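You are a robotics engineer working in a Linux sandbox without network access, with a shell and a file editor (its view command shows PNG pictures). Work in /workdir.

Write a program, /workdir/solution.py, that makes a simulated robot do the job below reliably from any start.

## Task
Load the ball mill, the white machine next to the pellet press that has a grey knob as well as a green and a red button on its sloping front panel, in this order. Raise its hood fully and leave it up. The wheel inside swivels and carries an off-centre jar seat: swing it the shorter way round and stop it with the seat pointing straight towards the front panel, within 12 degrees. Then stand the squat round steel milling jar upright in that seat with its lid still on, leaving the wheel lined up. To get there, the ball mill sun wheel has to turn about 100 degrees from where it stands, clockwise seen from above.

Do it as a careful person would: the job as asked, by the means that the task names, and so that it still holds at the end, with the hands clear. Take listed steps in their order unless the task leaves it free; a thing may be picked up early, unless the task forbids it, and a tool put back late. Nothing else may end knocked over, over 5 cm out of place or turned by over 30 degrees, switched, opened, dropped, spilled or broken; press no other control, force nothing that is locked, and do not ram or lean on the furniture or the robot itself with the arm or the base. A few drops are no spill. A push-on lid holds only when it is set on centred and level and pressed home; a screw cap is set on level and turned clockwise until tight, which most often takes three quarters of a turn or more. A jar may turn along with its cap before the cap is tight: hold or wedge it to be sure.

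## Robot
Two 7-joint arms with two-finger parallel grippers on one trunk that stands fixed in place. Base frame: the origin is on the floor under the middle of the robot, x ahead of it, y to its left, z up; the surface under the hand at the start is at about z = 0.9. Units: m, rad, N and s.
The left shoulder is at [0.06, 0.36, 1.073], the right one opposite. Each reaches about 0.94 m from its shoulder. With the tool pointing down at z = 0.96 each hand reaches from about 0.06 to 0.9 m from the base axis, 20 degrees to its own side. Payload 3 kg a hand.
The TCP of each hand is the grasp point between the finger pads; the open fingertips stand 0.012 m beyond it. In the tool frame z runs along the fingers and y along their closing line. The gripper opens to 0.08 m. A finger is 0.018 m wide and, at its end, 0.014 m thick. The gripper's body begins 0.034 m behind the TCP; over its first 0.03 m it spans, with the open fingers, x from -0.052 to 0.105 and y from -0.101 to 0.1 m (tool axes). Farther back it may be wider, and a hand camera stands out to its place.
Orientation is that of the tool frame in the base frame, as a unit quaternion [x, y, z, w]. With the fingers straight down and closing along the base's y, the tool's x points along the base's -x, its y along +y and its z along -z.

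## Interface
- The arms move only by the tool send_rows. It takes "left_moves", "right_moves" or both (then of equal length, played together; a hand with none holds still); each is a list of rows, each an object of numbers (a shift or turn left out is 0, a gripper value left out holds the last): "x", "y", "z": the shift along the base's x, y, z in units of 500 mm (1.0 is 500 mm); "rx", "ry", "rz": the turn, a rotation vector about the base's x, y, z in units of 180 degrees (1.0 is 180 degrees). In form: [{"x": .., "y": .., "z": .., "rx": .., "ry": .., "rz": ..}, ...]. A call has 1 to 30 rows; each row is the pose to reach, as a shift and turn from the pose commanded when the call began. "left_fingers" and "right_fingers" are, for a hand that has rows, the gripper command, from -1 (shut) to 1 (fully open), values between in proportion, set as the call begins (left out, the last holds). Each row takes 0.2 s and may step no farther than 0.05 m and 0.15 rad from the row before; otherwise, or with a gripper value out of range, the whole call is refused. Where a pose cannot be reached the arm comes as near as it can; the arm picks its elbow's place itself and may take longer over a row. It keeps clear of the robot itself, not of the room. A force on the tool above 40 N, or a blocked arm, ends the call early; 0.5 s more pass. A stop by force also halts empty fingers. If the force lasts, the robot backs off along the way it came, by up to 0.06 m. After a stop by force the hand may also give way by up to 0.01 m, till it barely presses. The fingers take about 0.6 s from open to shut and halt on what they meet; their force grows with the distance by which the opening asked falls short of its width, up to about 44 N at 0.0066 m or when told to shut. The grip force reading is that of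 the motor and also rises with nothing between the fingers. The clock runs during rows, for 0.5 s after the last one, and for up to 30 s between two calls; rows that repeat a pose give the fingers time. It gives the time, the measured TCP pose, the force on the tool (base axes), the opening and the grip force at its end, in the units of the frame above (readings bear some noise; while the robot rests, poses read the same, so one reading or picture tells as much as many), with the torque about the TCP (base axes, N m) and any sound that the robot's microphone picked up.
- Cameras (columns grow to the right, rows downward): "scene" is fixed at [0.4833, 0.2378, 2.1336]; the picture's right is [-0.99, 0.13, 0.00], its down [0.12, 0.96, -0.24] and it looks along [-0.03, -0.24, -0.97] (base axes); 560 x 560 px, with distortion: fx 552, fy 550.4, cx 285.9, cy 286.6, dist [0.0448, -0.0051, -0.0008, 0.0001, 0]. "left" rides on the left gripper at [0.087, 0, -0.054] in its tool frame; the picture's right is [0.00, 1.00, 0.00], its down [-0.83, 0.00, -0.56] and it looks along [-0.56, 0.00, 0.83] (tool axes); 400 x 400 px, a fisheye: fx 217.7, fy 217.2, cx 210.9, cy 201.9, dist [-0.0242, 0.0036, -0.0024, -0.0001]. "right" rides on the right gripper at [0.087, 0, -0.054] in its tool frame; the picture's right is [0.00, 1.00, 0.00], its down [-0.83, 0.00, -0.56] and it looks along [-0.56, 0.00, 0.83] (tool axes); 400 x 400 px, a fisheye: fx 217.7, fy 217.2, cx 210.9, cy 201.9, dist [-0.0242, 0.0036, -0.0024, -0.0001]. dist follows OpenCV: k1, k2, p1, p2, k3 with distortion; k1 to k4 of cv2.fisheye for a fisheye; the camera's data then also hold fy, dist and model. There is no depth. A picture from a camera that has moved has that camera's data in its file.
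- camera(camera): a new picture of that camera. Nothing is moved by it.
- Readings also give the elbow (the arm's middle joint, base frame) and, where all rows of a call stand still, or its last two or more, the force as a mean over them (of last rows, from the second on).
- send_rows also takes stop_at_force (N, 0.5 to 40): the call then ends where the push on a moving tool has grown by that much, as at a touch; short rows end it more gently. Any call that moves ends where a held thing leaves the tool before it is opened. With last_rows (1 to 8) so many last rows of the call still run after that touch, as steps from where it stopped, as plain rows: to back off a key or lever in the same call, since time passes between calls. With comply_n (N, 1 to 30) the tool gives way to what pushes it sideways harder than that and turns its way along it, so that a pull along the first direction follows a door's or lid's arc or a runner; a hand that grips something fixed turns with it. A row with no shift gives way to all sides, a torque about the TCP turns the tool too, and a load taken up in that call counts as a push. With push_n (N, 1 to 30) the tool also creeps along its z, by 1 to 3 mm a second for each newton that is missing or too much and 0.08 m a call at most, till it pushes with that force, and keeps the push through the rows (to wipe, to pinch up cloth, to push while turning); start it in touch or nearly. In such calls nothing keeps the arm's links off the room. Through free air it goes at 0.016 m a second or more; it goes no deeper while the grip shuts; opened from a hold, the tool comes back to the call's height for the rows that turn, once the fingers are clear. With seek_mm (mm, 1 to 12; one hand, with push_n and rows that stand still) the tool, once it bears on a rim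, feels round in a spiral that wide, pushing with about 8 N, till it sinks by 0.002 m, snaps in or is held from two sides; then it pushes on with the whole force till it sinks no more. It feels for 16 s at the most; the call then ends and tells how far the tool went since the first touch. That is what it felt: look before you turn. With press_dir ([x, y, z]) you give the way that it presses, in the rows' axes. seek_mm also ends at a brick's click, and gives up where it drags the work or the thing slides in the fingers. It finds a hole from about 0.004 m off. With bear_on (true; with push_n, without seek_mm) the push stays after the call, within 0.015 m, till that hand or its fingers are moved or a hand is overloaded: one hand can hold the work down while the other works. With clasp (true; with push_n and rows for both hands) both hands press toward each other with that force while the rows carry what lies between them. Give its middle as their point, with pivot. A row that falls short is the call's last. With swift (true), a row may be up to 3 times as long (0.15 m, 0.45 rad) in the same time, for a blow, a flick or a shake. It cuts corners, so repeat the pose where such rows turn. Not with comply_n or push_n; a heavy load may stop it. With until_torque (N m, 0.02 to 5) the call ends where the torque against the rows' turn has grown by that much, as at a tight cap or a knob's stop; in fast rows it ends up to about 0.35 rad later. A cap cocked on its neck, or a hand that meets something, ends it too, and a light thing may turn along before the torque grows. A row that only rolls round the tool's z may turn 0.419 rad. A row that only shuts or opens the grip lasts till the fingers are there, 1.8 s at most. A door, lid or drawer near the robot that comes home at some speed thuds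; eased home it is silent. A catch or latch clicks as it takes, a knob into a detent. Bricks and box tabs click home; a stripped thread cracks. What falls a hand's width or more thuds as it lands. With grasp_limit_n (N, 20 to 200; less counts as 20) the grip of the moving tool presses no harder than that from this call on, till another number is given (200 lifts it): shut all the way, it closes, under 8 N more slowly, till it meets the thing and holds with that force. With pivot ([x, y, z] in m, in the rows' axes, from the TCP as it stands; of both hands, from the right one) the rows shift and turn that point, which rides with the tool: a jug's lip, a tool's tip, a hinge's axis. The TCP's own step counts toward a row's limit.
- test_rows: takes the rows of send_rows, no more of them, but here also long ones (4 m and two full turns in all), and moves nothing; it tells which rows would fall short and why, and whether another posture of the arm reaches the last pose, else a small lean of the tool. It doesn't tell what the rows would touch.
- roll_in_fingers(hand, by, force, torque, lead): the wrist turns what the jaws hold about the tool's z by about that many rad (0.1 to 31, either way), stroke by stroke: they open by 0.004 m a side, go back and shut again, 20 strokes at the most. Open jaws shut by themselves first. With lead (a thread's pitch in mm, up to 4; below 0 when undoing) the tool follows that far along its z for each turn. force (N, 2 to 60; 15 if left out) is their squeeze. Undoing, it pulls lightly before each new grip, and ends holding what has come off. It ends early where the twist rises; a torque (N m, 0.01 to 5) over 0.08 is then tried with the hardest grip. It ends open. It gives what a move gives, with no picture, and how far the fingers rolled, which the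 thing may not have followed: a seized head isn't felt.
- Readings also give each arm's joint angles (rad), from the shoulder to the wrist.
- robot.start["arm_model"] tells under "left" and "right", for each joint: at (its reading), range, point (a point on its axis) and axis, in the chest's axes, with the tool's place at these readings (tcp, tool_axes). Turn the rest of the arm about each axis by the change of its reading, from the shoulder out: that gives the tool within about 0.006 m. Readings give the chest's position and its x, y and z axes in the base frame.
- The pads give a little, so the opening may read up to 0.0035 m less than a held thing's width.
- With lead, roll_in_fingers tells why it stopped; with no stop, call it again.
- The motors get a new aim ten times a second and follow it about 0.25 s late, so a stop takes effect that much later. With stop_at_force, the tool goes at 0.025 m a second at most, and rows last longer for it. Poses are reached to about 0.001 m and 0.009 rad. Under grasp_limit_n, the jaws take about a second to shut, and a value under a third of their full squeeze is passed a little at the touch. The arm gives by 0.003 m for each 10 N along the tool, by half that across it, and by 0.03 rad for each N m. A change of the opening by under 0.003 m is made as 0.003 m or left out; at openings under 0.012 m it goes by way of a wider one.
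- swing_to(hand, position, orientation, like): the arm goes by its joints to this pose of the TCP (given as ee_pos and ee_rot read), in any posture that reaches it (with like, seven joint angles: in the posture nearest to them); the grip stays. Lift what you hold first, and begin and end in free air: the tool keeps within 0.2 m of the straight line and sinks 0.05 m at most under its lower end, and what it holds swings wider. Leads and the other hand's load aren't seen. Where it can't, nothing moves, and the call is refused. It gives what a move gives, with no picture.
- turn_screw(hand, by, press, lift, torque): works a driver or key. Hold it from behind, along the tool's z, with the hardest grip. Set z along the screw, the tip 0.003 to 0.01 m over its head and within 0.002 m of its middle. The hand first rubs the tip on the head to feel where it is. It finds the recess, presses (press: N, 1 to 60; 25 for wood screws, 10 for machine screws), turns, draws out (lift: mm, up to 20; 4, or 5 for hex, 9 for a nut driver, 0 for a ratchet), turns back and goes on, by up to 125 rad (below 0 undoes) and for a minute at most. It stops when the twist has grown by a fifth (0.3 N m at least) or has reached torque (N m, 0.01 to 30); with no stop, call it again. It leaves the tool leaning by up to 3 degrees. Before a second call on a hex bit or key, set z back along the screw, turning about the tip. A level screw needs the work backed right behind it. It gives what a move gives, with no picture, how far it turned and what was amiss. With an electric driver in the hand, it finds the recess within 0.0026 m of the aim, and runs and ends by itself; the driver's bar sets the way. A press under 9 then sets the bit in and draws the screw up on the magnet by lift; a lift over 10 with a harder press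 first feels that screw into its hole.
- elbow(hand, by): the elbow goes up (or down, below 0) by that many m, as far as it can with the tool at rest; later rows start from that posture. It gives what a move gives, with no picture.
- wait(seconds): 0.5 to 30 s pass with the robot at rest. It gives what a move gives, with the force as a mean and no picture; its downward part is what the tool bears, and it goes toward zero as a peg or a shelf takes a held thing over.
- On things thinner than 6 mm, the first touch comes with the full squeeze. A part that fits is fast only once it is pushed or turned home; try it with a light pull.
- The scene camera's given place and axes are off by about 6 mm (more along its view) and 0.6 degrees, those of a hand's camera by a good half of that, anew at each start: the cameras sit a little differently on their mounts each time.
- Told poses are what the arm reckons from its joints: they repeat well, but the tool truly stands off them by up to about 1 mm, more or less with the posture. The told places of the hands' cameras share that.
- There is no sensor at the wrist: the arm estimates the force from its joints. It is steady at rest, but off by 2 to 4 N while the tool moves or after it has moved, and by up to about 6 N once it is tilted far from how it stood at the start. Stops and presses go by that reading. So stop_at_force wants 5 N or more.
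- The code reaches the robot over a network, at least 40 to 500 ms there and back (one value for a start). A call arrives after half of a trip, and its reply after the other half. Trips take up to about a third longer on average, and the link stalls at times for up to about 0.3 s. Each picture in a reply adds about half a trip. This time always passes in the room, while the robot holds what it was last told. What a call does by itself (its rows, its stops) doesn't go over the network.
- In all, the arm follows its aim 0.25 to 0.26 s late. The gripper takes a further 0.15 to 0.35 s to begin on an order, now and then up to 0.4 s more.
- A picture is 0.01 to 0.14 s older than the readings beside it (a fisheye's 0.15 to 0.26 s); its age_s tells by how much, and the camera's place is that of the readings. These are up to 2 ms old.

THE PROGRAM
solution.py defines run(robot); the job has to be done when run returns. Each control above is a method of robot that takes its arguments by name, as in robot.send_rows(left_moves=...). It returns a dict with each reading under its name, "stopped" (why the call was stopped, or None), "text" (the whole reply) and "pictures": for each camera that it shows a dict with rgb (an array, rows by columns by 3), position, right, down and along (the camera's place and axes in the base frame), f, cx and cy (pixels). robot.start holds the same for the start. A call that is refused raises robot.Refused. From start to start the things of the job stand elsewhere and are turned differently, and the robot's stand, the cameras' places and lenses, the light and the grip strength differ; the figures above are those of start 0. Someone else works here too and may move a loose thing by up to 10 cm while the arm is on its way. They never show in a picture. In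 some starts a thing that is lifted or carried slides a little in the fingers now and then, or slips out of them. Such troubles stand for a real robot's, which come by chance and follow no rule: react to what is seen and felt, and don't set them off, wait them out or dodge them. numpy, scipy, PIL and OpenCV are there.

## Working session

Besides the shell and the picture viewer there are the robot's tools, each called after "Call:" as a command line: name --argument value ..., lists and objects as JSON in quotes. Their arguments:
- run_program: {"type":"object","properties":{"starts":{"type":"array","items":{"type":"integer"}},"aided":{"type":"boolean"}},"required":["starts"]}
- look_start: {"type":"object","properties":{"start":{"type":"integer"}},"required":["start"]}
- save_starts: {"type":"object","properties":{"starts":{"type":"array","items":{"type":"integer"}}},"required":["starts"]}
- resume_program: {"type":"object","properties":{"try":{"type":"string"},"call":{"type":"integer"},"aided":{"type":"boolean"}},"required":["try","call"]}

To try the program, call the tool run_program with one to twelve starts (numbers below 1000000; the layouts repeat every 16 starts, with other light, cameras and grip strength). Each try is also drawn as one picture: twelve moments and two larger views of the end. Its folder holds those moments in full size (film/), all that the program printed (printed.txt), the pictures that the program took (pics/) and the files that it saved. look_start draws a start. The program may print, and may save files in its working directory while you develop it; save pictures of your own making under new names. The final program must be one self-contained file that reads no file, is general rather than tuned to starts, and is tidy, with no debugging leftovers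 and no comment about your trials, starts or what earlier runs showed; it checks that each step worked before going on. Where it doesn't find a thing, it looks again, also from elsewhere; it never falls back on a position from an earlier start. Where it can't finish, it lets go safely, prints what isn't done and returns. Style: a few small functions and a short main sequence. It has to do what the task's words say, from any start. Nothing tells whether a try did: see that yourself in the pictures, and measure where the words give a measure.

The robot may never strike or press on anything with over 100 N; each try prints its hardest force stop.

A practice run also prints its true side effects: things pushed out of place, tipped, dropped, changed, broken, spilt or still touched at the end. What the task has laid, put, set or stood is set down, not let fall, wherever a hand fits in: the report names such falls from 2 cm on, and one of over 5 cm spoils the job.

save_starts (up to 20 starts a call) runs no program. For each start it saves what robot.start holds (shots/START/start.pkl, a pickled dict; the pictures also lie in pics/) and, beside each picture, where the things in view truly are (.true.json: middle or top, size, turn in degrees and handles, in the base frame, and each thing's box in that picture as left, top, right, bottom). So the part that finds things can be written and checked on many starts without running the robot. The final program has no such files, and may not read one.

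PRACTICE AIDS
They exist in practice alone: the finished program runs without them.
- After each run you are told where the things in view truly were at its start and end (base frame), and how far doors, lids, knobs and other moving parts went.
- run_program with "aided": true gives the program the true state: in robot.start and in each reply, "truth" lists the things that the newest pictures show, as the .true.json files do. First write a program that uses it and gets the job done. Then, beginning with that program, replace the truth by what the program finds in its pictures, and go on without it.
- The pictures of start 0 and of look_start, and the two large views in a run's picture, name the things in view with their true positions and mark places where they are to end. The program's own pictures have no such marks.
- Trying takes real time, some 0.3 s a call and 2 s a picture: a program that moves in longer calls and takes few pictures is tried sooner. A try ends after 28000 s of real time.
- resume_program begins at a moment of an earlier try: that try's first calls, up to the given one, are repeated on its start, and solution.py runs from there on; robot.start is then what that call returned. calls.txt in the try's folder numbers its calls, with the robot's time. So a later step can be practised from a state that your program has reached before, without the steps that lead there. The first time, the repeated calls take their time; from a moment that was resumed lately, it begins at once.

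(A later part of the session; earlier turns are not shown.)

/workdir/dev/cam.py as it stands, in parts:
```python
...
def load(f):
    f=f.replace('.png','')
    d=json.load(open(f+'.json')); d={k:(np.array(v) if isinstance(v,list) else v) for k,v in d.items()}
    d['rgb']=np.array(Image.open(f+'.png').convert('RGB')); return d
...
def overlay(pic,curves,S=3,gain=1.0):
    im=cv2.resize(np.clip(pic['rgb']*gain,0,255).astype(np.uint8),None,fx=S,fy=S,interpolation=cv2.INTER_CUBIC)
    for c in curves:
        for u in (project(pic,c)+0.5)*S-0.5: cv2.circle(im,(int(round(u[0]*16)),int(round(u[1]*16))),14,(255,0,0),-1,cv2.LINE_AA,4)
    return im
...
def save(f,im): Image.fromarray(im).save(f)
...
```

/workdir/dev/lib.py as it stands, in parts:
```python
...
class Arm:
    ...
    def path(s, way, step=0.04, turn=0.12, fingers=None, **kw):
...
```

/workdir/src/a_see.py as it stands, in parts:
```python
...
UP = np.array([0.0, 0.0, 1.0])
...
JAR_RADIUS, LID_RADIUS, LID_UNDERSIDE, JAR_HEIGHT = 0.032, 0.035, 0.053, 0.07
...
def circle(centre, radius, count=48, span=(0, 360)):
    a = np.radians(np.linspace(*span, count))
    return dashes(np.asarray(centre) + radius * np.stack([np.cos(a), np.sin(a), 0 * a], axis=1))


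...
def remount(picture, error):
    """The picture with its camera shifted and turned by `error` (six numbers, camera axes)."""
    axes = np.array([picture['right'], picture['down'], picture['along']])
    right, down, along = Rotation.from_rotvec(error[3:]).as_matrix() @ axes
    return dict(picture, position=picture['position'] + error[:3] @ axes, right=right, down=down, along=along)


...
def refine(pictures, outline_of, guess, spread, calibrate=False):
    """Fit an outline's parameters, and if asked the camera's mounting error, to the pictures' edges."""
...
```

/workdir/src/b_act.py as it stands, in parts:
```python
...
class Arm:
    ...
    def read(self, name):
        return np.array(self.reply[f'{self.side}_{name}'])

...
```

```bash
cd /workdir && ls dev runs && cat dev/h2.py dev/xl.py dev/lg.py dev/cam.py dev/truth.py
```

```text
dev:
a.png
b.png
cam.py
e1.py
e2.py
e3.py
e4.py
e5.py
fitlib.py
g1.py
g2.py
g3.py
g4.py
g5.py
h1.py
h2.py
k1.py
kin.py
lg.py
lib.py
m0.png
m1.png
m2.png
m3.png
mont.py
t1.py
truth.py
x1.py
x2.py
x3.py
x4.py
x5.py
x6.py
x7.py
xl.py

runs:
002_start1
003_start0
004_start6
005_start6
006_start6
007_start6
010_start0
011_start0
012_start0
013_start0
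014_start0
015_start0
016_start0
017_start0
018_start0
019_start0
020_start0
021_start0
022_start0
023_start0
024_start0
025_start0
026_start0
027_start0
028_start0
029_start14
import sys; sys.path.insert(0,'dev')
import cam, pickle, glob
exec(open('src/a_see.py').read())
np.set_printoptions(precision=4,suppress=True,linewidth=200)
err=np.array([0.0028,-0.0009,-0.0015,0.0009,0.0021,0.0038])
def views(run):
    L=pickle.load(open(f'runs/{run}/log.pkl','rb')); F=sorted(glob.glob(f'runs/{run}/pics/*_left.png'))
    C=[i for i,r in enumerate(L) if r['call']=='camera' and r['kw']['camera']=='left']
    for i,f in zip(C,F[-len(C):]):
        T={t['name']:t for t in L[i]['truth']}
        yield remount(cam.load(f),err),T,L[i-1]
def held(picture, pos, axes, height, body=True):
    near=(-60,60)
    parts=[circle([0,0,JAR_HEIGHT],LID_RADIUS),circle([0,0,LID_UNDERSIDE],LID_RADIUS,24,near)]+[circle([0,0,0],JAR_RADIUS,24,near)]*body
    shape=np.vstack(parts)-height*UP
    def pose(v):
        R=axes@np.diag([1,-1,-1])@turn('y',v[3])
        return pos+axes@v[:3],R
    def outline(v):
        p,R=pose(v); return p+shape@R.T
    cands=np.array([[x,0,z,t] for x in np.arange(-0.009,0.0091,0.001) for z in np.arange(-0.006,0.0151,0.001) for t in range(-9,10,3)])
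    g,s=best_match(picture,cands,outline)
    v,_=refine([picture],outline,g,[0.002,0.001,0.002,2])
    p,R=pose(v)
    return p-height*R[:,2],v,g,s,outline(v)
ims=[]
for run,h,body in (('018_start0',0.0445,1),('023_start0',0.0445,1),('027_start0',0.058,1),('028_start0',0.058,0)):
    for k,(p,T,r) in enumerate(views(run)):
        if run[:3] in('018','028') and k%4: continue
        if r['left_gripper_width']>0.075: continue
        pos=np.array(r['left_ee_pos']);axes=Rotation.from_quat(r['left_ee_rot']).as_matrix()
        foot,v,g,s,o=held(p,pos,axes,h,body)
        c=np.array(T['milling jar cap']['centre'])
        print(run,k,v,g,round(s,2),'true in hand',(c-pos)@axes+[0,0,0.0615-h],T['milling jar cap']['tilt'])
        if k==0 or (run[:3]=='023' and k==3): ims.append(cam.overlay(p,[o[:,0]],S=3,gain=1.5)[450:1150,250:1000])
cam.save('dev/a.png',np.hstack([ims[i] for i in (0,2,3)]))
ims=[]
for run,ks in (('011_start0',(8,12)),('028_start0',(0,))):
    for k,(p,T,r) in enumerate(views(run)):
        if k in ks:
            c=np.array(T['milling jar']['centre'])+[0,0,0.0265]
            print([(rr,round(best_match(p,grid(c,0.004,0.0005),lambda s:circle(s,rr))[1],2)) for rr in np.arange(0.025,0.034,0.001).round(3).tolist()])
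            u=project(p,c); im=cam.overlay(p,[circle(c,0.032,24)[:,0]],S=5,gain=1.2); x,y=int(u.real*5),int(u.imag*5)
            ims.append(im[y-300:y+300,x-300:x+300])
cam.save('dev/b.png',np.hstack(ims))

def rep(arm, robot, tag, pic=True):
    print(tag, arm.reply['t'], arm.position, arm.read('ft_force'), arm.read('torque'), arm.read('gripper_width'), arm.read('gripper_force'), arm.reply.get('heard'))
    if not pic: return
    arm.robot.wait(seconds=0.5)
    r = robot.camera(camera=arm.side)
    T = {t['name']: t for t in r['truth']}
    print('    ', [(t['name'][8:], t['centre'], t['tilt']) for t in r['truth'] if t['name'].startswith('milling jar')])
    return T
import pickle,sys,numpy as np
np.set_printoptions(precision=4,suppress=True,linewidth=220)
L=pickle.load(open(sys.argv[1]+'/log.pkl','rb'))
a=int(sys.argv[2]) if len(sys.argv)>2 else 1; b=int(sys.argv[3]) if len(sys.argv)>3 else len(L)
for i,r in enumerate(L,1):
    if not a<=i<=b: continue
    kw=r['kw']
    if r['call']=='camera':
        print(i,'cam',kw['camera'],[ (t['name'][:12],t.get('middle')) for t in r.get('truth',[]) if 'milling' in t['name'] or 'mill jar/' in t['name']]); continue
    s='right' if 'right_moves' in kw or kw.get('hand')=='right' else 'left'
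    if r['call']=='wait': s=last
    last=s
    o={k:(len(v) if k.endswith('moves') else (round(v,2) if isinstance(v,float) else v)) for k,v in kw.items()}
    print(i,f"{r['t']:.0f}",r['call'][:4],s[0],np.array(r[s+'_ee_pos']),'F',np.round(r[s+'_ft_force'],1),'w',r[s+'_gripper_width'],r[s+'_gripper_force'],list(o.values()),r['stopped'] or '', *( [r[k] for k in r if 'sound' in k]))
import numpy as np, json, cv2
from PIL import Image
def load(f):
    f=f.replace('.png','')
    d=json.load(open(f+'.json')); d={k:(np.array(v) if isinstance(v,list) else v) for k,v in d.items()}
    d['rgb']=np.array(Image.open(f+'.png').convert('RGB')); return d
def project(pic, P):
    q=(np.asarray(P,float)-pic['position'])@np.array([pic['right'],pic['down'],pic['along']]).T
    k=pic['dist']
    if pic['model']=='fisheye':
        r=np.hypot(q[...,0],q[...,1])+1e-12; t=np.arctan2(r,q[...,2])
        s=t*(1+k[0]*t**2+k[1]*t**4+k[2]*t**6+k[3]*t**8)/r
        x,y=q[...,0]*s,q[...,1]*s
    else:
        a,b=q[...,0]/q[...,2],q[...,1]/q[...,2]; r2=a*a+b*b
        s=1+k[0]*r2+k[1]*r2**2+k[4]*r2**3
        x=a*s+2*k[2]*a*b+k[3]*(r2+2*a*a); y=b*s+k[2]*(r2+2*b*b)+2*k[3]*a*b
    return np.stack([pic['f']*x+pic['cx'],pic['fy']*y+pic['cy']],-1)
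def ray(pic,uv):
    K=np.array([[pic['f'],0,pic['cx']],[0,pic['fy'],pic['cy']],[0,0,1]])
    uv=np.array(uv,float).reshape(-1,1,2)
    n=(cv2.fisheye.undistortPoints(uv,K,pic['dist']) if pic['model']=='fisheye' else cv2.undistortPoints(uv,K,pic['dist'])).reshape(-1,2)
    d=np.c_[n,np.ones(len(n))]@np.array([pic['right'],pic['down'],pic['along']])
    return d/np.linalg.norm(d,axis=1,keepdims=True)
def onplane(pic,uv,axis,val):
    d=ray(pic,uv); return pic['position']+d*((val-pic['position'][axis])/d[:,axis])[:,None]
def circ(c,r,n=72):
    a=np.linspace(0,2*np.pi,n); return np.c_[c[0]+r*np.cos(a),c[1]+r*np.sin(a),np.full(n,c[2])]
def seg(a,b,n=30): return np.linspace(a,b,n)
def overlay(pic,curves,S=3,gain=1.0):
    im=cv2.resize(np.clip(pic['rgb']*gain,0,255).astype(np.uint8),None,fx=S,fy=S,interpolation=cv2.INTER_CUBIC)
    for c in curves:
        for u in (project(pic,c)+0.5)*S-0.5: cv2.circle(im,(int(round(u[0]*16)),int(round(u[1]*16))),14,(255,0,0),-1,cv2.LINE_AA,4)
    return im
def ortho(pic,o,ex,ey,w,h,res):
    o,ex,ey=map(lambda v:np.array(v,float),(o,ex,ey))
    X,Y=np.meshgrid(np.arange(0,w,res),np.arange(0,h,res))
    uv=project(pic,o+X[...,None]*ex+Y[...,None]*ey).astype(np.float32)
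    return cv2.remap(pic['rgb'],uv[...,0],uv[...,1],cv2.INTER_CUBIC)
def save(f,im): Image.fromarray(im).save(f)
def tri(obs):
    A=np.zeros((3,3));b=np.zeros(3);L=[]
    for pic,uv in obs:
        d=ray(pic,uv)[0];M=np.eye(3)-np.outer(d,d);A+=M;b+=M@pic['position'];L.append((M,pic['position']))
    x=np.linalg.solve(A,b); return x,[round(float(np.linalg.norm(M@(x-p))),4) for M,p in L]
import json,pickle,glob
def truth(s):
    T={}
    for c in('scene','left','right'):
        for t in json.load(open(f'/workdir/shots/{s}/pics/000_{c}.true.json'))['things']:
            T.setdefault(t['name'],t)
    return T
def start(s): return pickle.load(open(f'/workdir/shots/{s}/start.pkl','rb'))
```

```bash
cd /workdir && for f in dev/x2.py dev/x4.py dev/x5.py dev/x6.py dev/x7.py; do echo "## $f"; cat $f; done; python3 dev/lg.py runs/010_start0 | cut -c1-170
```

```text
## dev/x2.py

H = 0.056
def run(robot):
    arm = Arm(robot, 'left')
    R = arm.axes
    p0 = np.r_[arm.position[:2], 0.9 + H]
    arm.move(p0, R)
    arm.move(p0, R)
    arm.grip(0, grasp_limit_n=200)
    print(arm.position, arm.read('gripper_width'))
    for k in [(0, 0, .12), (0, 0, .25), (0, 0.15, .25), (0, 0, .25), (0, 0, .1), (0, 0, .25), (0, 0.15, .25), (0, 0, .25), (0, 0, .1), (0, 0, .25), (0, 0.15, .25), (0, 0, .25), (0, 0, .1)]:
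        arm.try_move(p0 + k, R, step=0.02)
        print(k, arm.reply['t'], arm.position, arm.read('ft_force'), arm.read('gripper_width'), arm.read('gripper_force'), arm.reply.get('heard'))
        r = robot.camera(camera='left')
        print([(t['centre'], t['tilt']) for t in r['truth'] if t['name'].startswith('milling jar')])
        if arm.read('gripper_width') < 0.06: break
## dev/x4.py

def rep(arm, robot, tag):
    print(tag, arm.reply['t'], arm.position, arm.read('ft_force'), arm.read('gripper_width'), arm.read('gripper_force'), arm.reply.get('heard'))
    arm.robot.wait(seconds=0.5)
    r = robot.camera(camera='left')
    T = {t['name']: t for t in r['truth']}
    print([(t['name'], t['centre'], t['tilt']) for t in r['truth'] if t['name'].startswith('milling jar')])
    return T
def run(robot):
    arm = Arm(robot, 'left')
    R = arm.axes
    if arm.read('gripper_width') > 0.06: return print('no slip')
    arm.move(np.r_[arm.position[:2], 1.19], R)
    T = rep(arm, robot, 'begin')
    jar = np.r_[T['milling jar']['centre'][:2], 0.9]
    spot = np.array([0.265, -0.08, 0.9])
    arm.move(spot + 0.2 * UP, R)
    arm.move(spot + 0.03 * UP, R)
    arm.try_move(spot + 0.011 * UP, R, step=0.002, stop_at_force=8)
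    rep(arm, robot, 'down')
    arm.grip(0.08)
    T = rep(arm, robot, 'open')
    arm.move(spot + 0.15 * UP, R)
    T = rep(arm, robot, 'up')
    lid = np.r_[T['milling jar cap']['centre'][:2], 0.9]
    arm.move(lid + 0.15 * UP, R); arm.move(lid + 0.05 * UP, R)
    arm.try_move(lid + 0.0135 * UP, R, step=0.003, stop_at_force=8)
    arm.grip(0)
    rep(arm, robot, 'grip')
    arm.move(lid + 0.13 * UP, R)
    arm.move(jar + 0.13 * UP, R)
    rep(arm, robot, 'above')
    arm.move(jar + 0.085 * UP, R)
    rep(arm, robot, 'near')
    arm.try_move(jar + 0.06 * UP, R, step=0.0015, stop_at_force=8)
    rep(arm, robot, 'touch')
    arm.try_move(arm.position - 0.015 * UP, R, step=0.001, stop_at_force=28)
    rep(arm, robot, 'press')
    arm.grip(0.08)
    arm.move(jar + 0.15 * UP, R)
    rep(arm, robot, 'up')
## dev/x5.py
def run(robot):
    arm = Arm(robot, 'left')
    R = arm.axes
    p0 = np.r_[arm.position[:2], 0.9 + 0.058]
    arm.move(p0, R); arm.grip(0, grasp_limit_n=200)
    arm.move(p0 + 0.245 * UP, R)
    R = tool(-25)
    seat = np.array([0.5403, 0.128, 1.09])
    arm.move(seat + 0.112 * UP, R); arm.move(seat + 0.112 * UP, R)
    rep(arm, robot, 'above')
    arm.try_move(seat + 0.057 * UP, R, step=0.003, stop_at_force=12)
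    rep(arm, robot, 'in')
    p = arm.position
    hinge = p + 0.035 * R[:, 1] - 0.005 * UP
    for a in (4, 8, 12, 16, 20, 25):
        Q = Rotation.from_rotvec(R[:, 0] * np.radians(a)).as_matrix()
        if (Q @ (p - hinge))[2] < (p - hinge)[2]: Q = Q.T
        arm.try_move(hinge + Q @ (p - hinge), Q @ R)
        rep(arm, robot, f'pry {a}')
        if arm.reply.get('heard'): break
    arm.move(p + 0.06 * UP, R)
    rep(arm, robot, 'lifted')
## dev/x6.py
def run(robot):
    arm = Arm(robot, 'left')
    R = arm.axes
    T = rep(arm, robot, 'begin')
    off = np.array(T['milling jar cap']['centre']) - arm.position
    for dx in (0.005, 0.003, 0.0015, 0):
        T = rep(arm, robot, f'try {dx}')
        goal = np.array(T['milling jar']['centre']) + [dx, 0, 0.035] - off
        arm.move(goal + 0.02 * UP, R); arm.move(goal + 0.02 * UP, R)
        arm.try_move(goal - 0.004 * UP, R, step=0.001, stop_at_force=6)
        rep(arm, robot, 'touch')
        if arm.reply.get('heard'): break
        for f in (10, 20, 30):
            arm.follow([(arm.position, R)] * 8, push_n=f)
            h = arm.reply.get('heard')
            rep(arm, robot, f'push {f}')
            if h: break
        if h: break
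        arm.move(goal + 0.03 * UP, R)
    arm.move(goal + 0.01 * UP, R)
    rep(arm, robot, 'pull')
    arm.try_move(goal, R, step=0.001, stop_at_force=12)
    arm.grip(0.08)
    arm.move(goal + 0.08 * UP, R)
    rep(arm, robot, 'end')
## dev/x7.py
def run(robot):
    arms = Arm(robot, 'left'), Arm(robot, 'right')
    for a in arms: a.park()
    def test(arm, poses):
        rows = [np.r_[(p - arm.position) / 0.5, Rotation.from_matrix(R @ arm.axes.T).as_rotvec() / np.pi] for p, R in poses]
        return robot.test_rows(**{f'{arm.side}_moves': [dict(zip(('x', 'y', 'z', 'rx', 'ry', 'rz'), r.tolist())) for r in rows]})
    arm = arms[0]
    for p in ((0.28, -0.32), (0.31, -0.2)):
        R = tool(-66); print(test(arm, [(np.r_[p, 1.17], R), (np.r_[p, 0.93], R)]))
    for arm in arms:
        for y in (-0.48, -0.42, -0.36, -0.3, -0.24, -0.18, -0.12):
            line = ''
            for x in (0.22, 0.26, 0.3, 0.36, 0.42, 0.5):
                for d in (-60, 0, 60):
                    p = np.array([x, y, 0.9445]); R = tool(arm.heading(p) + d)
                    t = test(arm, [(p + 0.17 * UP, R), (p, R)])['text']
                    line += 'o' if 'other arm' in t else 's' if 'short' in t else '.'
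                line += ('R' if arm.reaches(p + 0.125 * UP) else '-') + '  '
            print(arm.side, y, line)
1 1 send l [0.5724 0.3603 1.3634] F [-0.2 -0.4  1.3] w 0.0801 0.1 [2] 
2 4 send l [0.3102 0.5404 1.4023] F [-0.5  0.6  0.4] w 0.0801 0.0 [9, 1.0] 
3 5 send r [ 0.5721 -0.3593  1.3631] F [ 0.8 -0.3 -1.4] w 0.0801 0.0 [2] 
4 8 send r [ 0.311  -0.5398  1.4023] F [1.6 0.8 0. ] w 0.0801 0.0 [9, 1.0] 
5 cam scene [('milling jar', None)]
6 12 send l [0.4077 0.1371 1.3613] F [-1.4 -0.4  0.3] w 0.0801 0.0 [11] 
7 15 send l [0.5237 0.1389 1.2592] F [ 0.   0.2 -1. ] w 0.0801 0.0 [4, 1.0] 
8 16 wait l [0.5236 0.1389 1.2593] F [ 0.1  0.2 -0.9] w 0.0801 0.0 [0.5] 
9 cam left [('milling jar', None)]
10 20 send l [0.5246 0.127  1.26  ] F [-1.3  0.5  1.9] w 0.0801 0.1 [11, 1.0] 
11 22 wait l [0.5246 0.127  1.26  ] F [-1.4  0.4  1.7] w 0.0801 0.0 [0.5] 
12 cam left [('milling jar', None)]
13 28 send l [0.5255 0.1254 1.2601] F [-0.8 -1.6  1.1] w 0.0801 0.1 [22, 1.0] 
14 30 wait l [0.5255 0.1253 1.26  ] F [-0.6 -1.6  1. ] w 0.0801 0.0 [0.5] 
15 cam left [('milling jar', None)]
16 34 send l [0.5248 0.1271 1.2596] F [0.9 1.5 0.1] w 0.0801 0.1 [11, 1.0] 
17 35 wait l [0.5247 0.1271 1.2596] F [0.9 1.5 0.3] w 0.0801 0.1 [0.5] 
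18 cam left [('milling jar', None)]
19 39 send l [0.3505 0.1285 1.3602] F [-0.9  1.2  1.7] w 0.0 33.5 [9, -1.0] 
20 40 wait l [0.3502 0.1282 1.3603] F [0.4 1.5 1.1] w 0.0 33.9 [0.5] 
21 cam left [('milling jar', None)]
22 44 send l [0.331  0.1282 1.1896] F [-0.3  1.8  1.7] w 0.0399 0.0 [14, 0.0] 
23 47 send l [0.3876 0.1284 1.1507] F [0.2 2.4 0.2] w 0.0399 0.1 [7] 
24 50 send l [0.3879 0.1288 1.1508] F [-1.4  3.2  1.9] w 0.0099 27.1 [20, 4, -1.0] 
25 57 send l [0.7421 0.129  1.5306] F [-1.8  2.4  0.4] w 0.0099 22.1 [30] 
26 59 send l [0.7415 0.1292 1.5322] F [-1.9  1.8  1.6] w 0.0347 0.1 [4, -0.12] 
27 61 send l [0.6753 0.1295 1.5479] F [ 0.9  2.5 -0.7] w 0.0348 0.1 [4] 
28 65 send l [0.3504 0.1276 1.3597] F [1.7 2.3 0.2] w 0.0 6.6 [14, -1.0] 
29 66 wait l [0.35   0.1275 1.3602] F [0.1 2.5 0.9] w 0.0 6.5 [0.5] 
30 cam left [('milling jar', None)]
31 70 send l [0.7005 0.3121 1.2937] F [0.  1.6 1.3] w 0.0 6.6 [11, -1.0] 
32 72 send l [0.7257 0.3122 1.3047] F [-0.4  2.   0.4] w 0.0 6.3 [3] 
33 79 send l [0.838  0.312  1.3156] F [-1.2  3.1  1.1] w 0.0 6.3 [30] 
34 80 send l [0.7912 0.3124 1.3322] F [-0.1  2.9  0.8] w 0.0 5.8 [2] 
35 84 send l [0.3497 0.1285 1.3613] F [-0.5  1.1  0.1] w 0.0 6.1 [12, -1.0] 
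36 86 wait l [0.3498 0.1282 1.361 ] F [-0.6  2.   0.8] w 0.0 6.5 [0.5] 
37 cam left [('milling jar', None)]
38 89 send l [0.6218 0.0589 1.1698] F [-1.7  0.7  0.9] w 0.0281 0.1 [9, -0.3] 
39 92 send l [0.6242 0.0602 1.1258] F [-1.2  0.5  2.3] w 0.0281 0.1 [8, 9] 
40 98 send l [0.5396 0.1297 1.1252] F [0.  0.7 0. ] w 0.0281 0.1 [28] 
41 100 send l [0.5392 0.1298 1.2016] F [-1.4  0.3 -0.6] w 0.0281 0.0 [4] 
42 103 send l [0.5255 0.1287 1.1997] F [-0.9 -0.4 -0.1] w 0.0801 0.0 [9, 1.0] 
43 104 wait l [0.5254 0.1285 1.1993] F [-1.4  0.3  0.8] w 0.0801 0.1 [0.5] 
44 cam left [('milling jar', None)]
45 110 send l [0.5247 0.1284 1.1999] F [-0.8  0.1  1.9] w 0.0801 0.0 [22, 1.0] 
46 112 wait l [0.5249 0.1286 1.1999] F [-0.9  0.1  2.1] w 0.0801 0.1 [0.5] 
47 cam left [('milling jar', None)]
48 116 send l [0.5254 0.1287 1.2002] F [0.3 1.2 0.9] w 0.0801 0.1 [11, 1.0] 
49 117 wait l [0.5253 0.1286 1.2002] F [0.2 1.7 1.2] w 0.0801 0.0 [0.5] 
50 cam left [('milling jar', None)]
51 120 send l [0.5256 0.1295 1.3633] F [-0.5  1.3  0.6] w 0.0801 0.1 [5] 
52 124 send l [0.3101 0.5388 1.403 ] F [0.4 1.  1.1] w 0.0801 0.1 [12, 1.0] 
53 cam scene [('milling jar', None)]
54 130 send l [ 0.3047 -0.199   1.2296] F [ 0.2 -0.7  1.3] w 0.0801 0.1 [19, 1.0] 
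55 132 wait l [ 0.3049 -0.1989  1.2298] F [ 0.3 -0.7  1.3] w 0.0801 0.0 [0.5] 
56 cam left [('milling jar', None), ('milling jar ', None)]
57 135 send l [ 0.3083 -0.204   1.1707] F [-0.2  1.1  1.5] w 0.0801 0.1 [2] 
58 136 send l [ 0.3093 -0.2032  1.049 ] F [-1.2  0.8  1.4] w 0.0801 0.1 [4] 
59 138 wait l [ 0.3091 -0.2031  1.0494] F [-1.5  0.6  1.4] w 0.0801 0.1 [0.5] 
60 cam left [('milling jar', None), ('milling jar ', None)]
61 140 send l [ 0.3093 -0.2028  1.0102] F [-0.5  0.9 -0.1] w 0.0801 0.0 [1] 
62 144 send l [ 0.3092 -0.2042  0.9447] F [-1.3  1.7  3.4] w 0.0801 0.1 [8, 17] 
63 146 send l [ 0.309  -0.2041  0.945 ] F [1.6 0.8 3.3] w 0.0638 43.8 [200, 4, -1.0] 
64 149 send l [ 0.31   -0.2034  1.0689] F [-0.4  0.5 -6.6] w 0.0636 44.1 [9] 
65 152 send l [ 0.3084 -0.2039  1.19  ] F [ 0.7  1.7 -0.7] w 0.0551 43.7 [7] 
66 153 send l [ 0.3094 -0.204   1.1995] F [-0.3  0.9 -0.2] w 0.0551 43.9 [1] 
67 158 send l [0.3093 0.5407 1.4034] F [-0.4 -0.2  2.2] w 0.0801 0.0 [20, 1.0] 
68 159 send l [0.3093 0.5406 1.4034] F [ 0.2 -0.2  1.3] w 0.0801 0.0 [1] 
69 160 send l [0.3104 0.5405 1.4033] F [-0.9 -1.   0.3] w 0.0801 0.1 [1, 1.0] 
70 cam scene [('milling jar', None)]
71 166 send r [0.5245 0.1288 1.2009] F [ 1.1  0.4 -1.7] w 0.0801 0.0 [19, 1.0] 
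72 167 wait r [0.5245 0.129  1.2006] F [ 1.1  0.  -0.3] w 0.0801 0.0 [0.5] 
73 cam right []
74 173 send r [0.5251 0.1289 1.1997] F [ 1.1  0.6 -0.1] w 0.0801 0.1 [22, 1.0] 
75 174 wait r [0.5252 0.1289 1.2001] F [ 1.2  0.7 -0.3] w 0.0801 0.1 [0.5] 
76 cam right []
77 178 send r [0.525  0.129  1.2006] F [ 1.5  0.7 -1. ] w 0.0801 0.2 [11, 1.0] 
78 180 wait r [0.5249 0.129  1.2006] F [ 1.5  0.7 -1. ] w 0.0801 0.1 [0.5] 
79 cam right []
80 184 send r [ 0.3037 -0.0926  1.2295] F [ 0.4  1.3 -0.7] w 0.0801 0.1 [8, 1.0] 
81 185 wait r [ 0.3037 -0.0925  1.2295] F [ 0.4  1.2 -0.8] w 0.0801 0.0 [0.5] 
82 cam right []
83 188 send r [ 0.3037 -0.0925  1.3633] F [ 0.8  0.1 -0.9] w 0.0801 0.1 [4] 
84 191 send r [ 0.3099 -0.5397  1.403 ] F [0.8 0.6 0.2] w 0.0801 0.1 [12, 1.0] 
85 192 send l [0.3104 0.5405 1.4034] F [-1.  -0.1  0.5] w 0.0801 0.0 [1] 
86 193 send l [0.3094 0.5409 1.4034] F [-0.9  0.9  0.9] w 0.0801 0.0 [1, 1.0] 
87 cam scene [('milling jar', None)]
88 198 send r [ 0.302  -0.0925  1.2298] F [-0.3  0.6  0. ] w 0.0801 0.1 [12, 1.0] 
89 199 wait r [ 0.3026 -0.092   1.2299] F [-0.2  0.3 -1.5] w 0.0801 0.1 [0.5] 
90 cam right []
91 202 send r [ 0.3025 -0.0927  1.3636] F [ 0.8  0.2 -1.9] w 0.0801 0.1 [4] 
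92 205 send r [ 0.3099 -0.5399  1.4021] F [ 0.3  1.  -0.8] w 0.0801 0.1 [12, 1.0] 
93 206 send l [0.3099 0.5402 1.403 ] F [ 0.4  0.6 -0.6] w 0.0801 0.1 [1] 
94 207 send l [0.3098 0.5403 1.403 ] F [0.8 0.6 1.2] w 0.0801 0.0 [1, 1.0] 
95 cam scene [('milling jar', None)]
96 211 send r [ 0.3021 -0.0912  1.2305] F [ 0.3  0.  -0.8] w 0.0801 0.1 [12, 1.0] 
97 213 wait r [ 0.3028 -0.0915  1.2308] F [-0.5  0.7 -0.9] w 0.0801 0.1 [0.5] 
98 cam right []
99 216 send r [ 0.3029 -0.0915  1.3631] F [ 1.5  1.  -0.9] w 0.0801 0.1 [4] 
100 219 send r [ 0.3097 -0.5412  1.4027] F [-0.4  2.3 -1.1] w 0.0801 0.0 [12, 1.0] 
101 221 send l [0.3099 0.5403 1.403 ] F [-0.7 -0.3  0.7] w 0.0801 0.2 [1] 
102 222 send l [0.3098 0.5403 1.403 ] F [-0.9  1.   0.4] w 0.0801 0.1 [1, 1.0] 
103 cam scene [('milling jar', None)]
104 226 send r [ 0.3023 -0.0916  1.2297] F [ 0.5 -0.1  0.4] w 0.0801 0.0 [13, 1.0] 
105 228 wait r [ 0.3022 -0.0915  1.2297] F [1.3 0.1 0.1] w 0.0801 0.0 [0.5] 
106 cam right []
107 230 send r [ 0.3023 -0.0912  1.3635] F [ 0.2  0.3 -1. ] w 0.0801 0.1 [4] 
108 234 send r [ 0.31   -0.5399  1.4033] F [ 0.   0.7 -0.3] w 0.0801 0.1 [12, 1.0] 
109 235 send l [0.3095 0.5405 1.403 ] F [-0.1  1.4  1.2] w 0.0801 0.1 [1] 
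110 236 send l [0.3095 0.5405 1.403 ] F [0.  1.3 1.2] w 0.0801 0.1 [1, 1.0] 
111 cam scene [('milling jar', None)]
112 240 send r [ 0.302  -0.093   1.2291] F [ 1.  -0.3  0.8] w 0.0801 0.0 [12, 1.0] 
113 242 wait r [ 0.3029 -0.093   1.2293] F [ 0.9 -0.5  0. ] w 0.0801 0.1 [0.5] 
114 cam right []
115 244 send r [ 0.3025 -0.0931  1.3642] F [-0.1  1.1 -2. ] w 0.0801 0.0 [4] 
116 248 send r [ 0.31   -0.5397  1.4027] F [ 0.2  0.4 -0.6] w 0.0801 0.1 [12, 1.0] 
```

```bash
cd /workdir && python3 -c "
import json
d=json.load(open('shots/0/pics/000_scene.true.json'))
for t in d['things']: print({k:v for k,v in t.items() if k not in ('box',)})
print([k for k in d])
"
```

```text
{'name': 'ball mill hood', 'centre': [0.614, 0.13, 1.164], 'handles': [[0.388, 0.13, 1.15]], 'moves': 'turns', 'axis': [0.0, 1.0, 0.0], 'pivot': [0.818, 0.13, 1.105], 'now': -0.0, 'shut_open': [0.0, 100.0]}
{'name': 'ball mill sun wheel', 'centre': [0.61, 0.132, 1.086], 'moves': 'turns', 'axis': [0.0, 0.0, 1.0], 'pivot': [0.61, 0.13, 1.08], 'now': 100.0, 'shut_open': [0.0, 360.0]}
{'name': 'milling jar', 'centre': [0.31, -0.203, 0.926], 'size': [0.064, 0.064, 0.053], 'yaw': -90.0, 'tilt': 0, 'foot_top_z': [0.9, 0.953]}
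{'name': 'ball mill jar seat', 'top': [0.622, 0.061, 1.09], 'size': [0.068, 0.068], 'yaw': 10.0}
{'name': 'pellet press pump lever', 'centre': [0.561, 0.539, 1.185], 'handles': [[0.47, 0.538, 1.312]], 'moves': 'turns', 'axis': [0.0, -1.0, 0.0], 'pivot': [0.7, 0.54, 0.99], 'now': -0.0, 'shut_open': [0.0, 38.0]}
{'name': 'powder jar', 'centre': [0.777, -0.297, 1.585], 'size': [0.06, 0.06, 0.07], 'yaw': -103.0, 'tilt': 0, 'foot_top_z': [1.55, 1.62]}
{'name': 'sealed slurry tube cap', 'centre': [0.38, -0.368, 1.012], 'size': [0.033, 0.033, 0.013], 'yaw': -90.0, 'tilt': 0, 'foot_top_z': [1.005, 1.018]}
{'name': 'roller mixer front roller', 'centre': [0.682, -0.352, 0.97], 'moves': 'turns', 'axis': [0.0, -1.0, 0.0], 'pivot': [0.682, -0.32, 0.97], 'now': 0.0, 'shut_open': [0.0, 360.0]}
{'name': 'sealed slurry tube cap', 'centre': [0.38, -0.418, 1.012], 'size': [0.033, 0.033, 0.013], 'yaw': -90.0, 'tilt': 0, 'foot_top_z': [1.005, 1.018]}
{'name': 'ball mill power switch', 'centre': [0.36, 0.28, 1.026], 'handles': [[0.351, 0.28, 1.028]], 'moves': 'turns', 'axis': [0.0, 1.0, 0.0], 'pivot': [0.374, 0.28, 1.022], 'now': -0.0, 'shut_open': [0.0, 36.0]}
{'name': 'roller mixer rear roller', 'centre': [0.718, -0.352, 0.97], 'moves': 'turns', 'axis': [0.0, -1.0, 0.0], 'pivot': [0.718, -0.32, 0.97], 'now': 0.0, 'shut_open': [0.0, 360.0]}
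{'name': 'sealed slurry tube cap', 'centre': [0.38, -0.468, 1.012], 'size': [0.033, 0.033, 0.013], 'yaw': -90.0, 'tilt': 0, 'foot_top_z': [1.005, 1.018]}
{'name': 'roller mixer motor switch', 'centre': [0.599, -0.215, 0.967], 'handles': [[0.59, -0.215, 0.965]], 'moves': 'turns', 'axis': [0.0, 1.0, 0.0], 'pivot': [0.613, -0.215, 0.972], 'now': -0.0, 'shut_open': [0.0, 36.0]}
{'name': 'bench centrifuge power switch', 'centre': [0.454, -0.62, 1.046], 'handles': [[0.446, -0.62, 1.048]], 'moves': 'turns', 'axis': [0.0, 1.0, 0.0], 'pivot': [0.469, -0.62, 1.042], 'now': -0.0, 'shut_open': [0.0, 36.0]}
{'name': 'roller mixer', 'centre': [0.699, -0.32, 0.955], 'size': [0.28, 0.173, 0.11], 'yaw': -90.0, 'tilt': 0, 'foot_top_z': [0.9, 1.01]}
{'name': 'pellet press guard door', 'centre': [0.494, 0.703, 1.143], 'handles': [[0.456, 0.597, 1.142]], 'moves': 'turns', 'axis': [0.0, 0.0, -1.0], 'pivot': [0.492, 0.828, 1.035], 'now': 0.0, 'shut_open': [0.0, 110.0]}
['time_s', 'things']
```

View /workdir/start0/pics/000_scene.png

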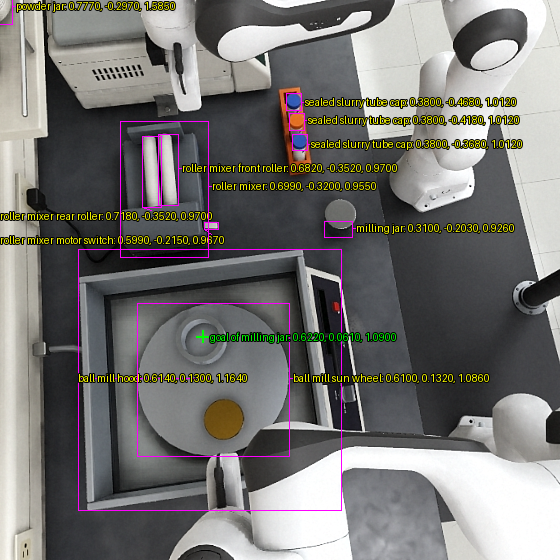

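```bash
cd /workdir && cat > dev/h3.py <<'E'
import sys; sys.path.insert(0,'dev')
import cam, pickle, glob
exec(open('src/a_see.py').read())
np.set_printoptions(precision=4,suppress=True,linewidth=200)
err=np.array([0.0028,-0.0009,-0.0015,0.0009,0.0021,0.0038])
def views(run):
    L=pickle.load(open(f'runs/{run}/log.pkl','rb')); F=sorted(glob.glob(f'runs/{run}/pics/*_left.png'))
    C=[i for i,r in enumerate(L) if r['call']=='camera' and r['kw']['camera']=='left']
    for i,f in zip(C,F[-len(C):]):
        T={t['name']:t for t in L[i]['truth']}
        yield remount(cam.load(f),err),T,L[i-1]
if __name__=='__main__':
  ims=[]
  for run,k0 in (('018_start0',0),('023_start0',1)):
    for k,(p,T,r) in enumerate(views(run)):
        if k!=k0: continue
        c=np.array(T['milling jar cap']['centre']); print(T['milling jar cap'],T['milling jar'],r['left_ee_pos'])
        foot=c-0.0615*UP
        o=np.vstack([circle(foot+JAR_HEIGHT*UP,LID_RADIUS,24),circle(foot+LID_UNDERSIDE*UP,LID_RADIUS,24),circle(foot,JAR_RADIUS,24)])
        ims.append(cam.overlay(p,[o[:,0]],S=3,gain=1.5)[350:1150,200:1050])
  cam.save('dev/a.png',np.hstack(ims))
E
python3 dev/h3.py
```

```text
{'name': 'milling jar cap', 'centre': [0.308, -0.203, 0.962], 'size': [0.07, 0.07, 0.017], 'yaw': -90.0, 'tilt': 0, 'foot_top_z': [0.953, 0.97]} {'name': 'milling jar', 'centre': [0.308, -0.203, 0.927], 'size': [0.064, 0.064, 0.053], 'yaw': -90.0, 'tilt': 0, 'foot_top_z': [0.9, 0.953]} [0.3091, -0.204, 0.9449]
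{'name': 'milling jar cap', 'centre': [0.309, -0.204, 1.207], 'size': [0.07, 0.07, 0.017], 'yaw': -90.0, 'tilt': 0, 'foot_top_z': [1.198, 1.215]} {'name': 'milling jar', 'centre': [0.309, -0.204, 1.172], 'size': [0.064, 0.064, 0.053], 'yaw': -90.0, 'tilt': 0, 'foot_top_z': [1.145, 1.198]} [0.3095, -0.204, 1.19]
```

View /workdir/dev/a.png

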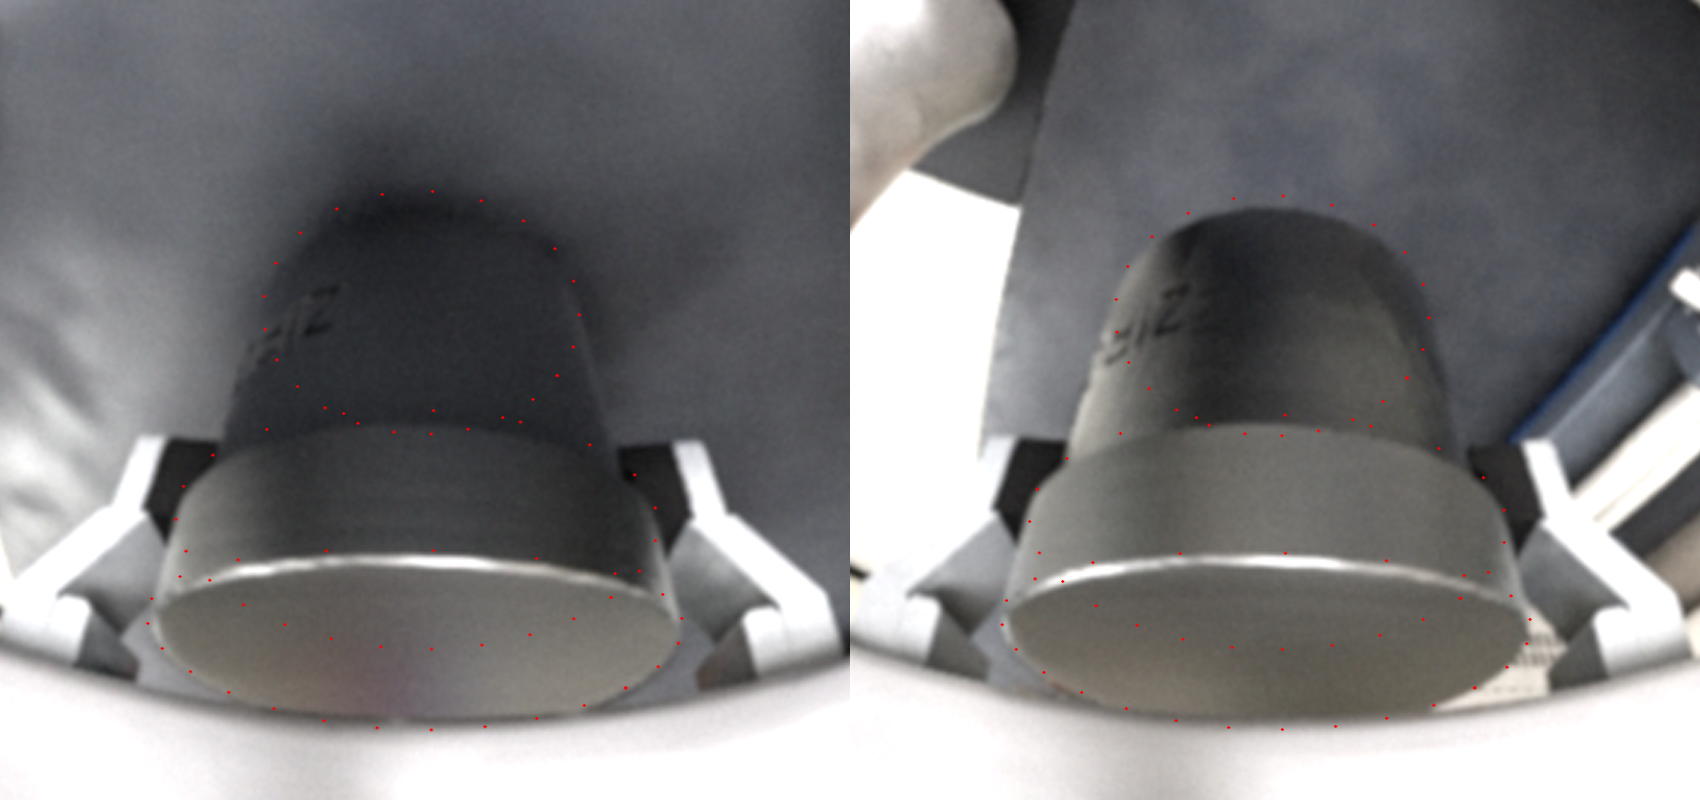

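```bash
cd /workdir && cat > dev/h4.py <<'E'
import sys; sys.path.insert(0,'dev')
exec(open('dev/h3.py').read().split("if __name__")[0])
for run in ('018_start0','023_start0','027_start0','019_start0','020_start0'):
  try:
    for k,(p,T,r) in enumerate(views(run)):
        if r['left_gripper_width']>0.075 or r['left_gripper_width']<0.06 or k>6: continue
        c=np.array(T['milling jar cap']['centre']); foot=c-0.0615*UP
        R=Rotation.from_quat(r['left_ee_rot']).as_matrix()@np.diag([1,-1,-1])
        out=[]
        for z,rad,span in ((0.003,JAR_RADIUS,(-55,55)),(LID_UNDERSIDE,LID_RADIUS,(-55,55)),(JAR_HEIGHT,LID_RADIUS,(-55,55)),(JAR_HEIGHT,LID_RADIUS,(100,260))):
            v,_=refine([p],lambda v:foot+circle([0,0,v[0]],rad,24,span)@R.T,[z],[0.004]); out.append(v[0])
        print(run,k,np.array(out),(c-r['left_ee_pos'])@R)
  except Exception as e: print(run,repr(e))
E
python3 dev/h4.py
```

```text
018_start0 0 [-0.0025  0.0553  0.0707  0.0697] [0.0013 0.0006 0.0171]
018_start0 1 [0.0057 0.0553 0.0709 0.0698] [0.0011 0.0003 0.0171]
018_start0 2 [0.0054 0.0549 0.0707 0.0691] [0.001  0.0004 0.0167]
018_start0 3 [0.0048 0.0544 0.0703 0.0711] [0.0006 0.0003 0.0168]
018_start0 4 [0.0055 0.055  0.0708 0.0706] [ 0.0008 -0.0003  0.0165]
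018_start0 5 [0.0048 0.0544 0.0703 0.0695] [0.0012 0.0009 0.017 ]
018_start0 6 [0.0048 0.0546 0.0717 0.0692] [ 0.0005 -0.      0.0164]
023_start0 0 [0.0065 0.0554 0.0721 0.0698] [0.0013 0.0002 0.0167]
023_start0 1 [0.0046 0.0544 0.0715 0.0701] [0.0002 0.0004 0.017 ]
023_start0 2 [0.005  0.0545 0.0715 0.0698] [0.0005 0.0005 0.0169]
023_start0 3 [0.0066 0.0554 0.0721 0.0702] [0.003  0.0004 0.0141]
027_start0 0 [0.0039 0.0541 0.0716 0.0706] [ 0.0005 -0.0002  0.0036]
027_start0 1 [0.0223 0.0487 0.0713 0.0705] [0.0004 0.0002 0.004 ]
027_start0 2 [0.0087 0.0502 0.0718 0.0708] [0.0008 0.0001 0.0042]
027_start0 3 [0.0026 0.0527 0.0716 0.0706] [0.0003 0.0002 0.004 ]
027_start0 4 [0.011  0.0544 0.0714 0.0704] [0.0009 0.     0.0035]
020_start0 0 [0.0054 0.055  0.072  0.0701] [0.001  0.0001 0.0164]
020_start0 1 [0.0057 0.0549 0.0717 0.0699] [ 0.0004 -0.0002  0.0166]
020_start0 2 [0.0055 0.0548 0.0718 0.0701] [-0.0005  0.0005  0.016 ]
020_start0 3 [0.0048 0.0538 0.0709 0.0694] [-0.0018  0.      0.0176]
020_start0 4 [0.0059 0.0553 0.072  0.0702] [-0.0022  0.0005  0.0159]
020_start0 5 [0.0045 0.0541 0.0711 0.0699] [-0.003   0.0002  0.0146]
020_start0 6 [0.0059 0.0551 0.0719 0.0704] [-0.0036  0.0007  0.0145]
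```

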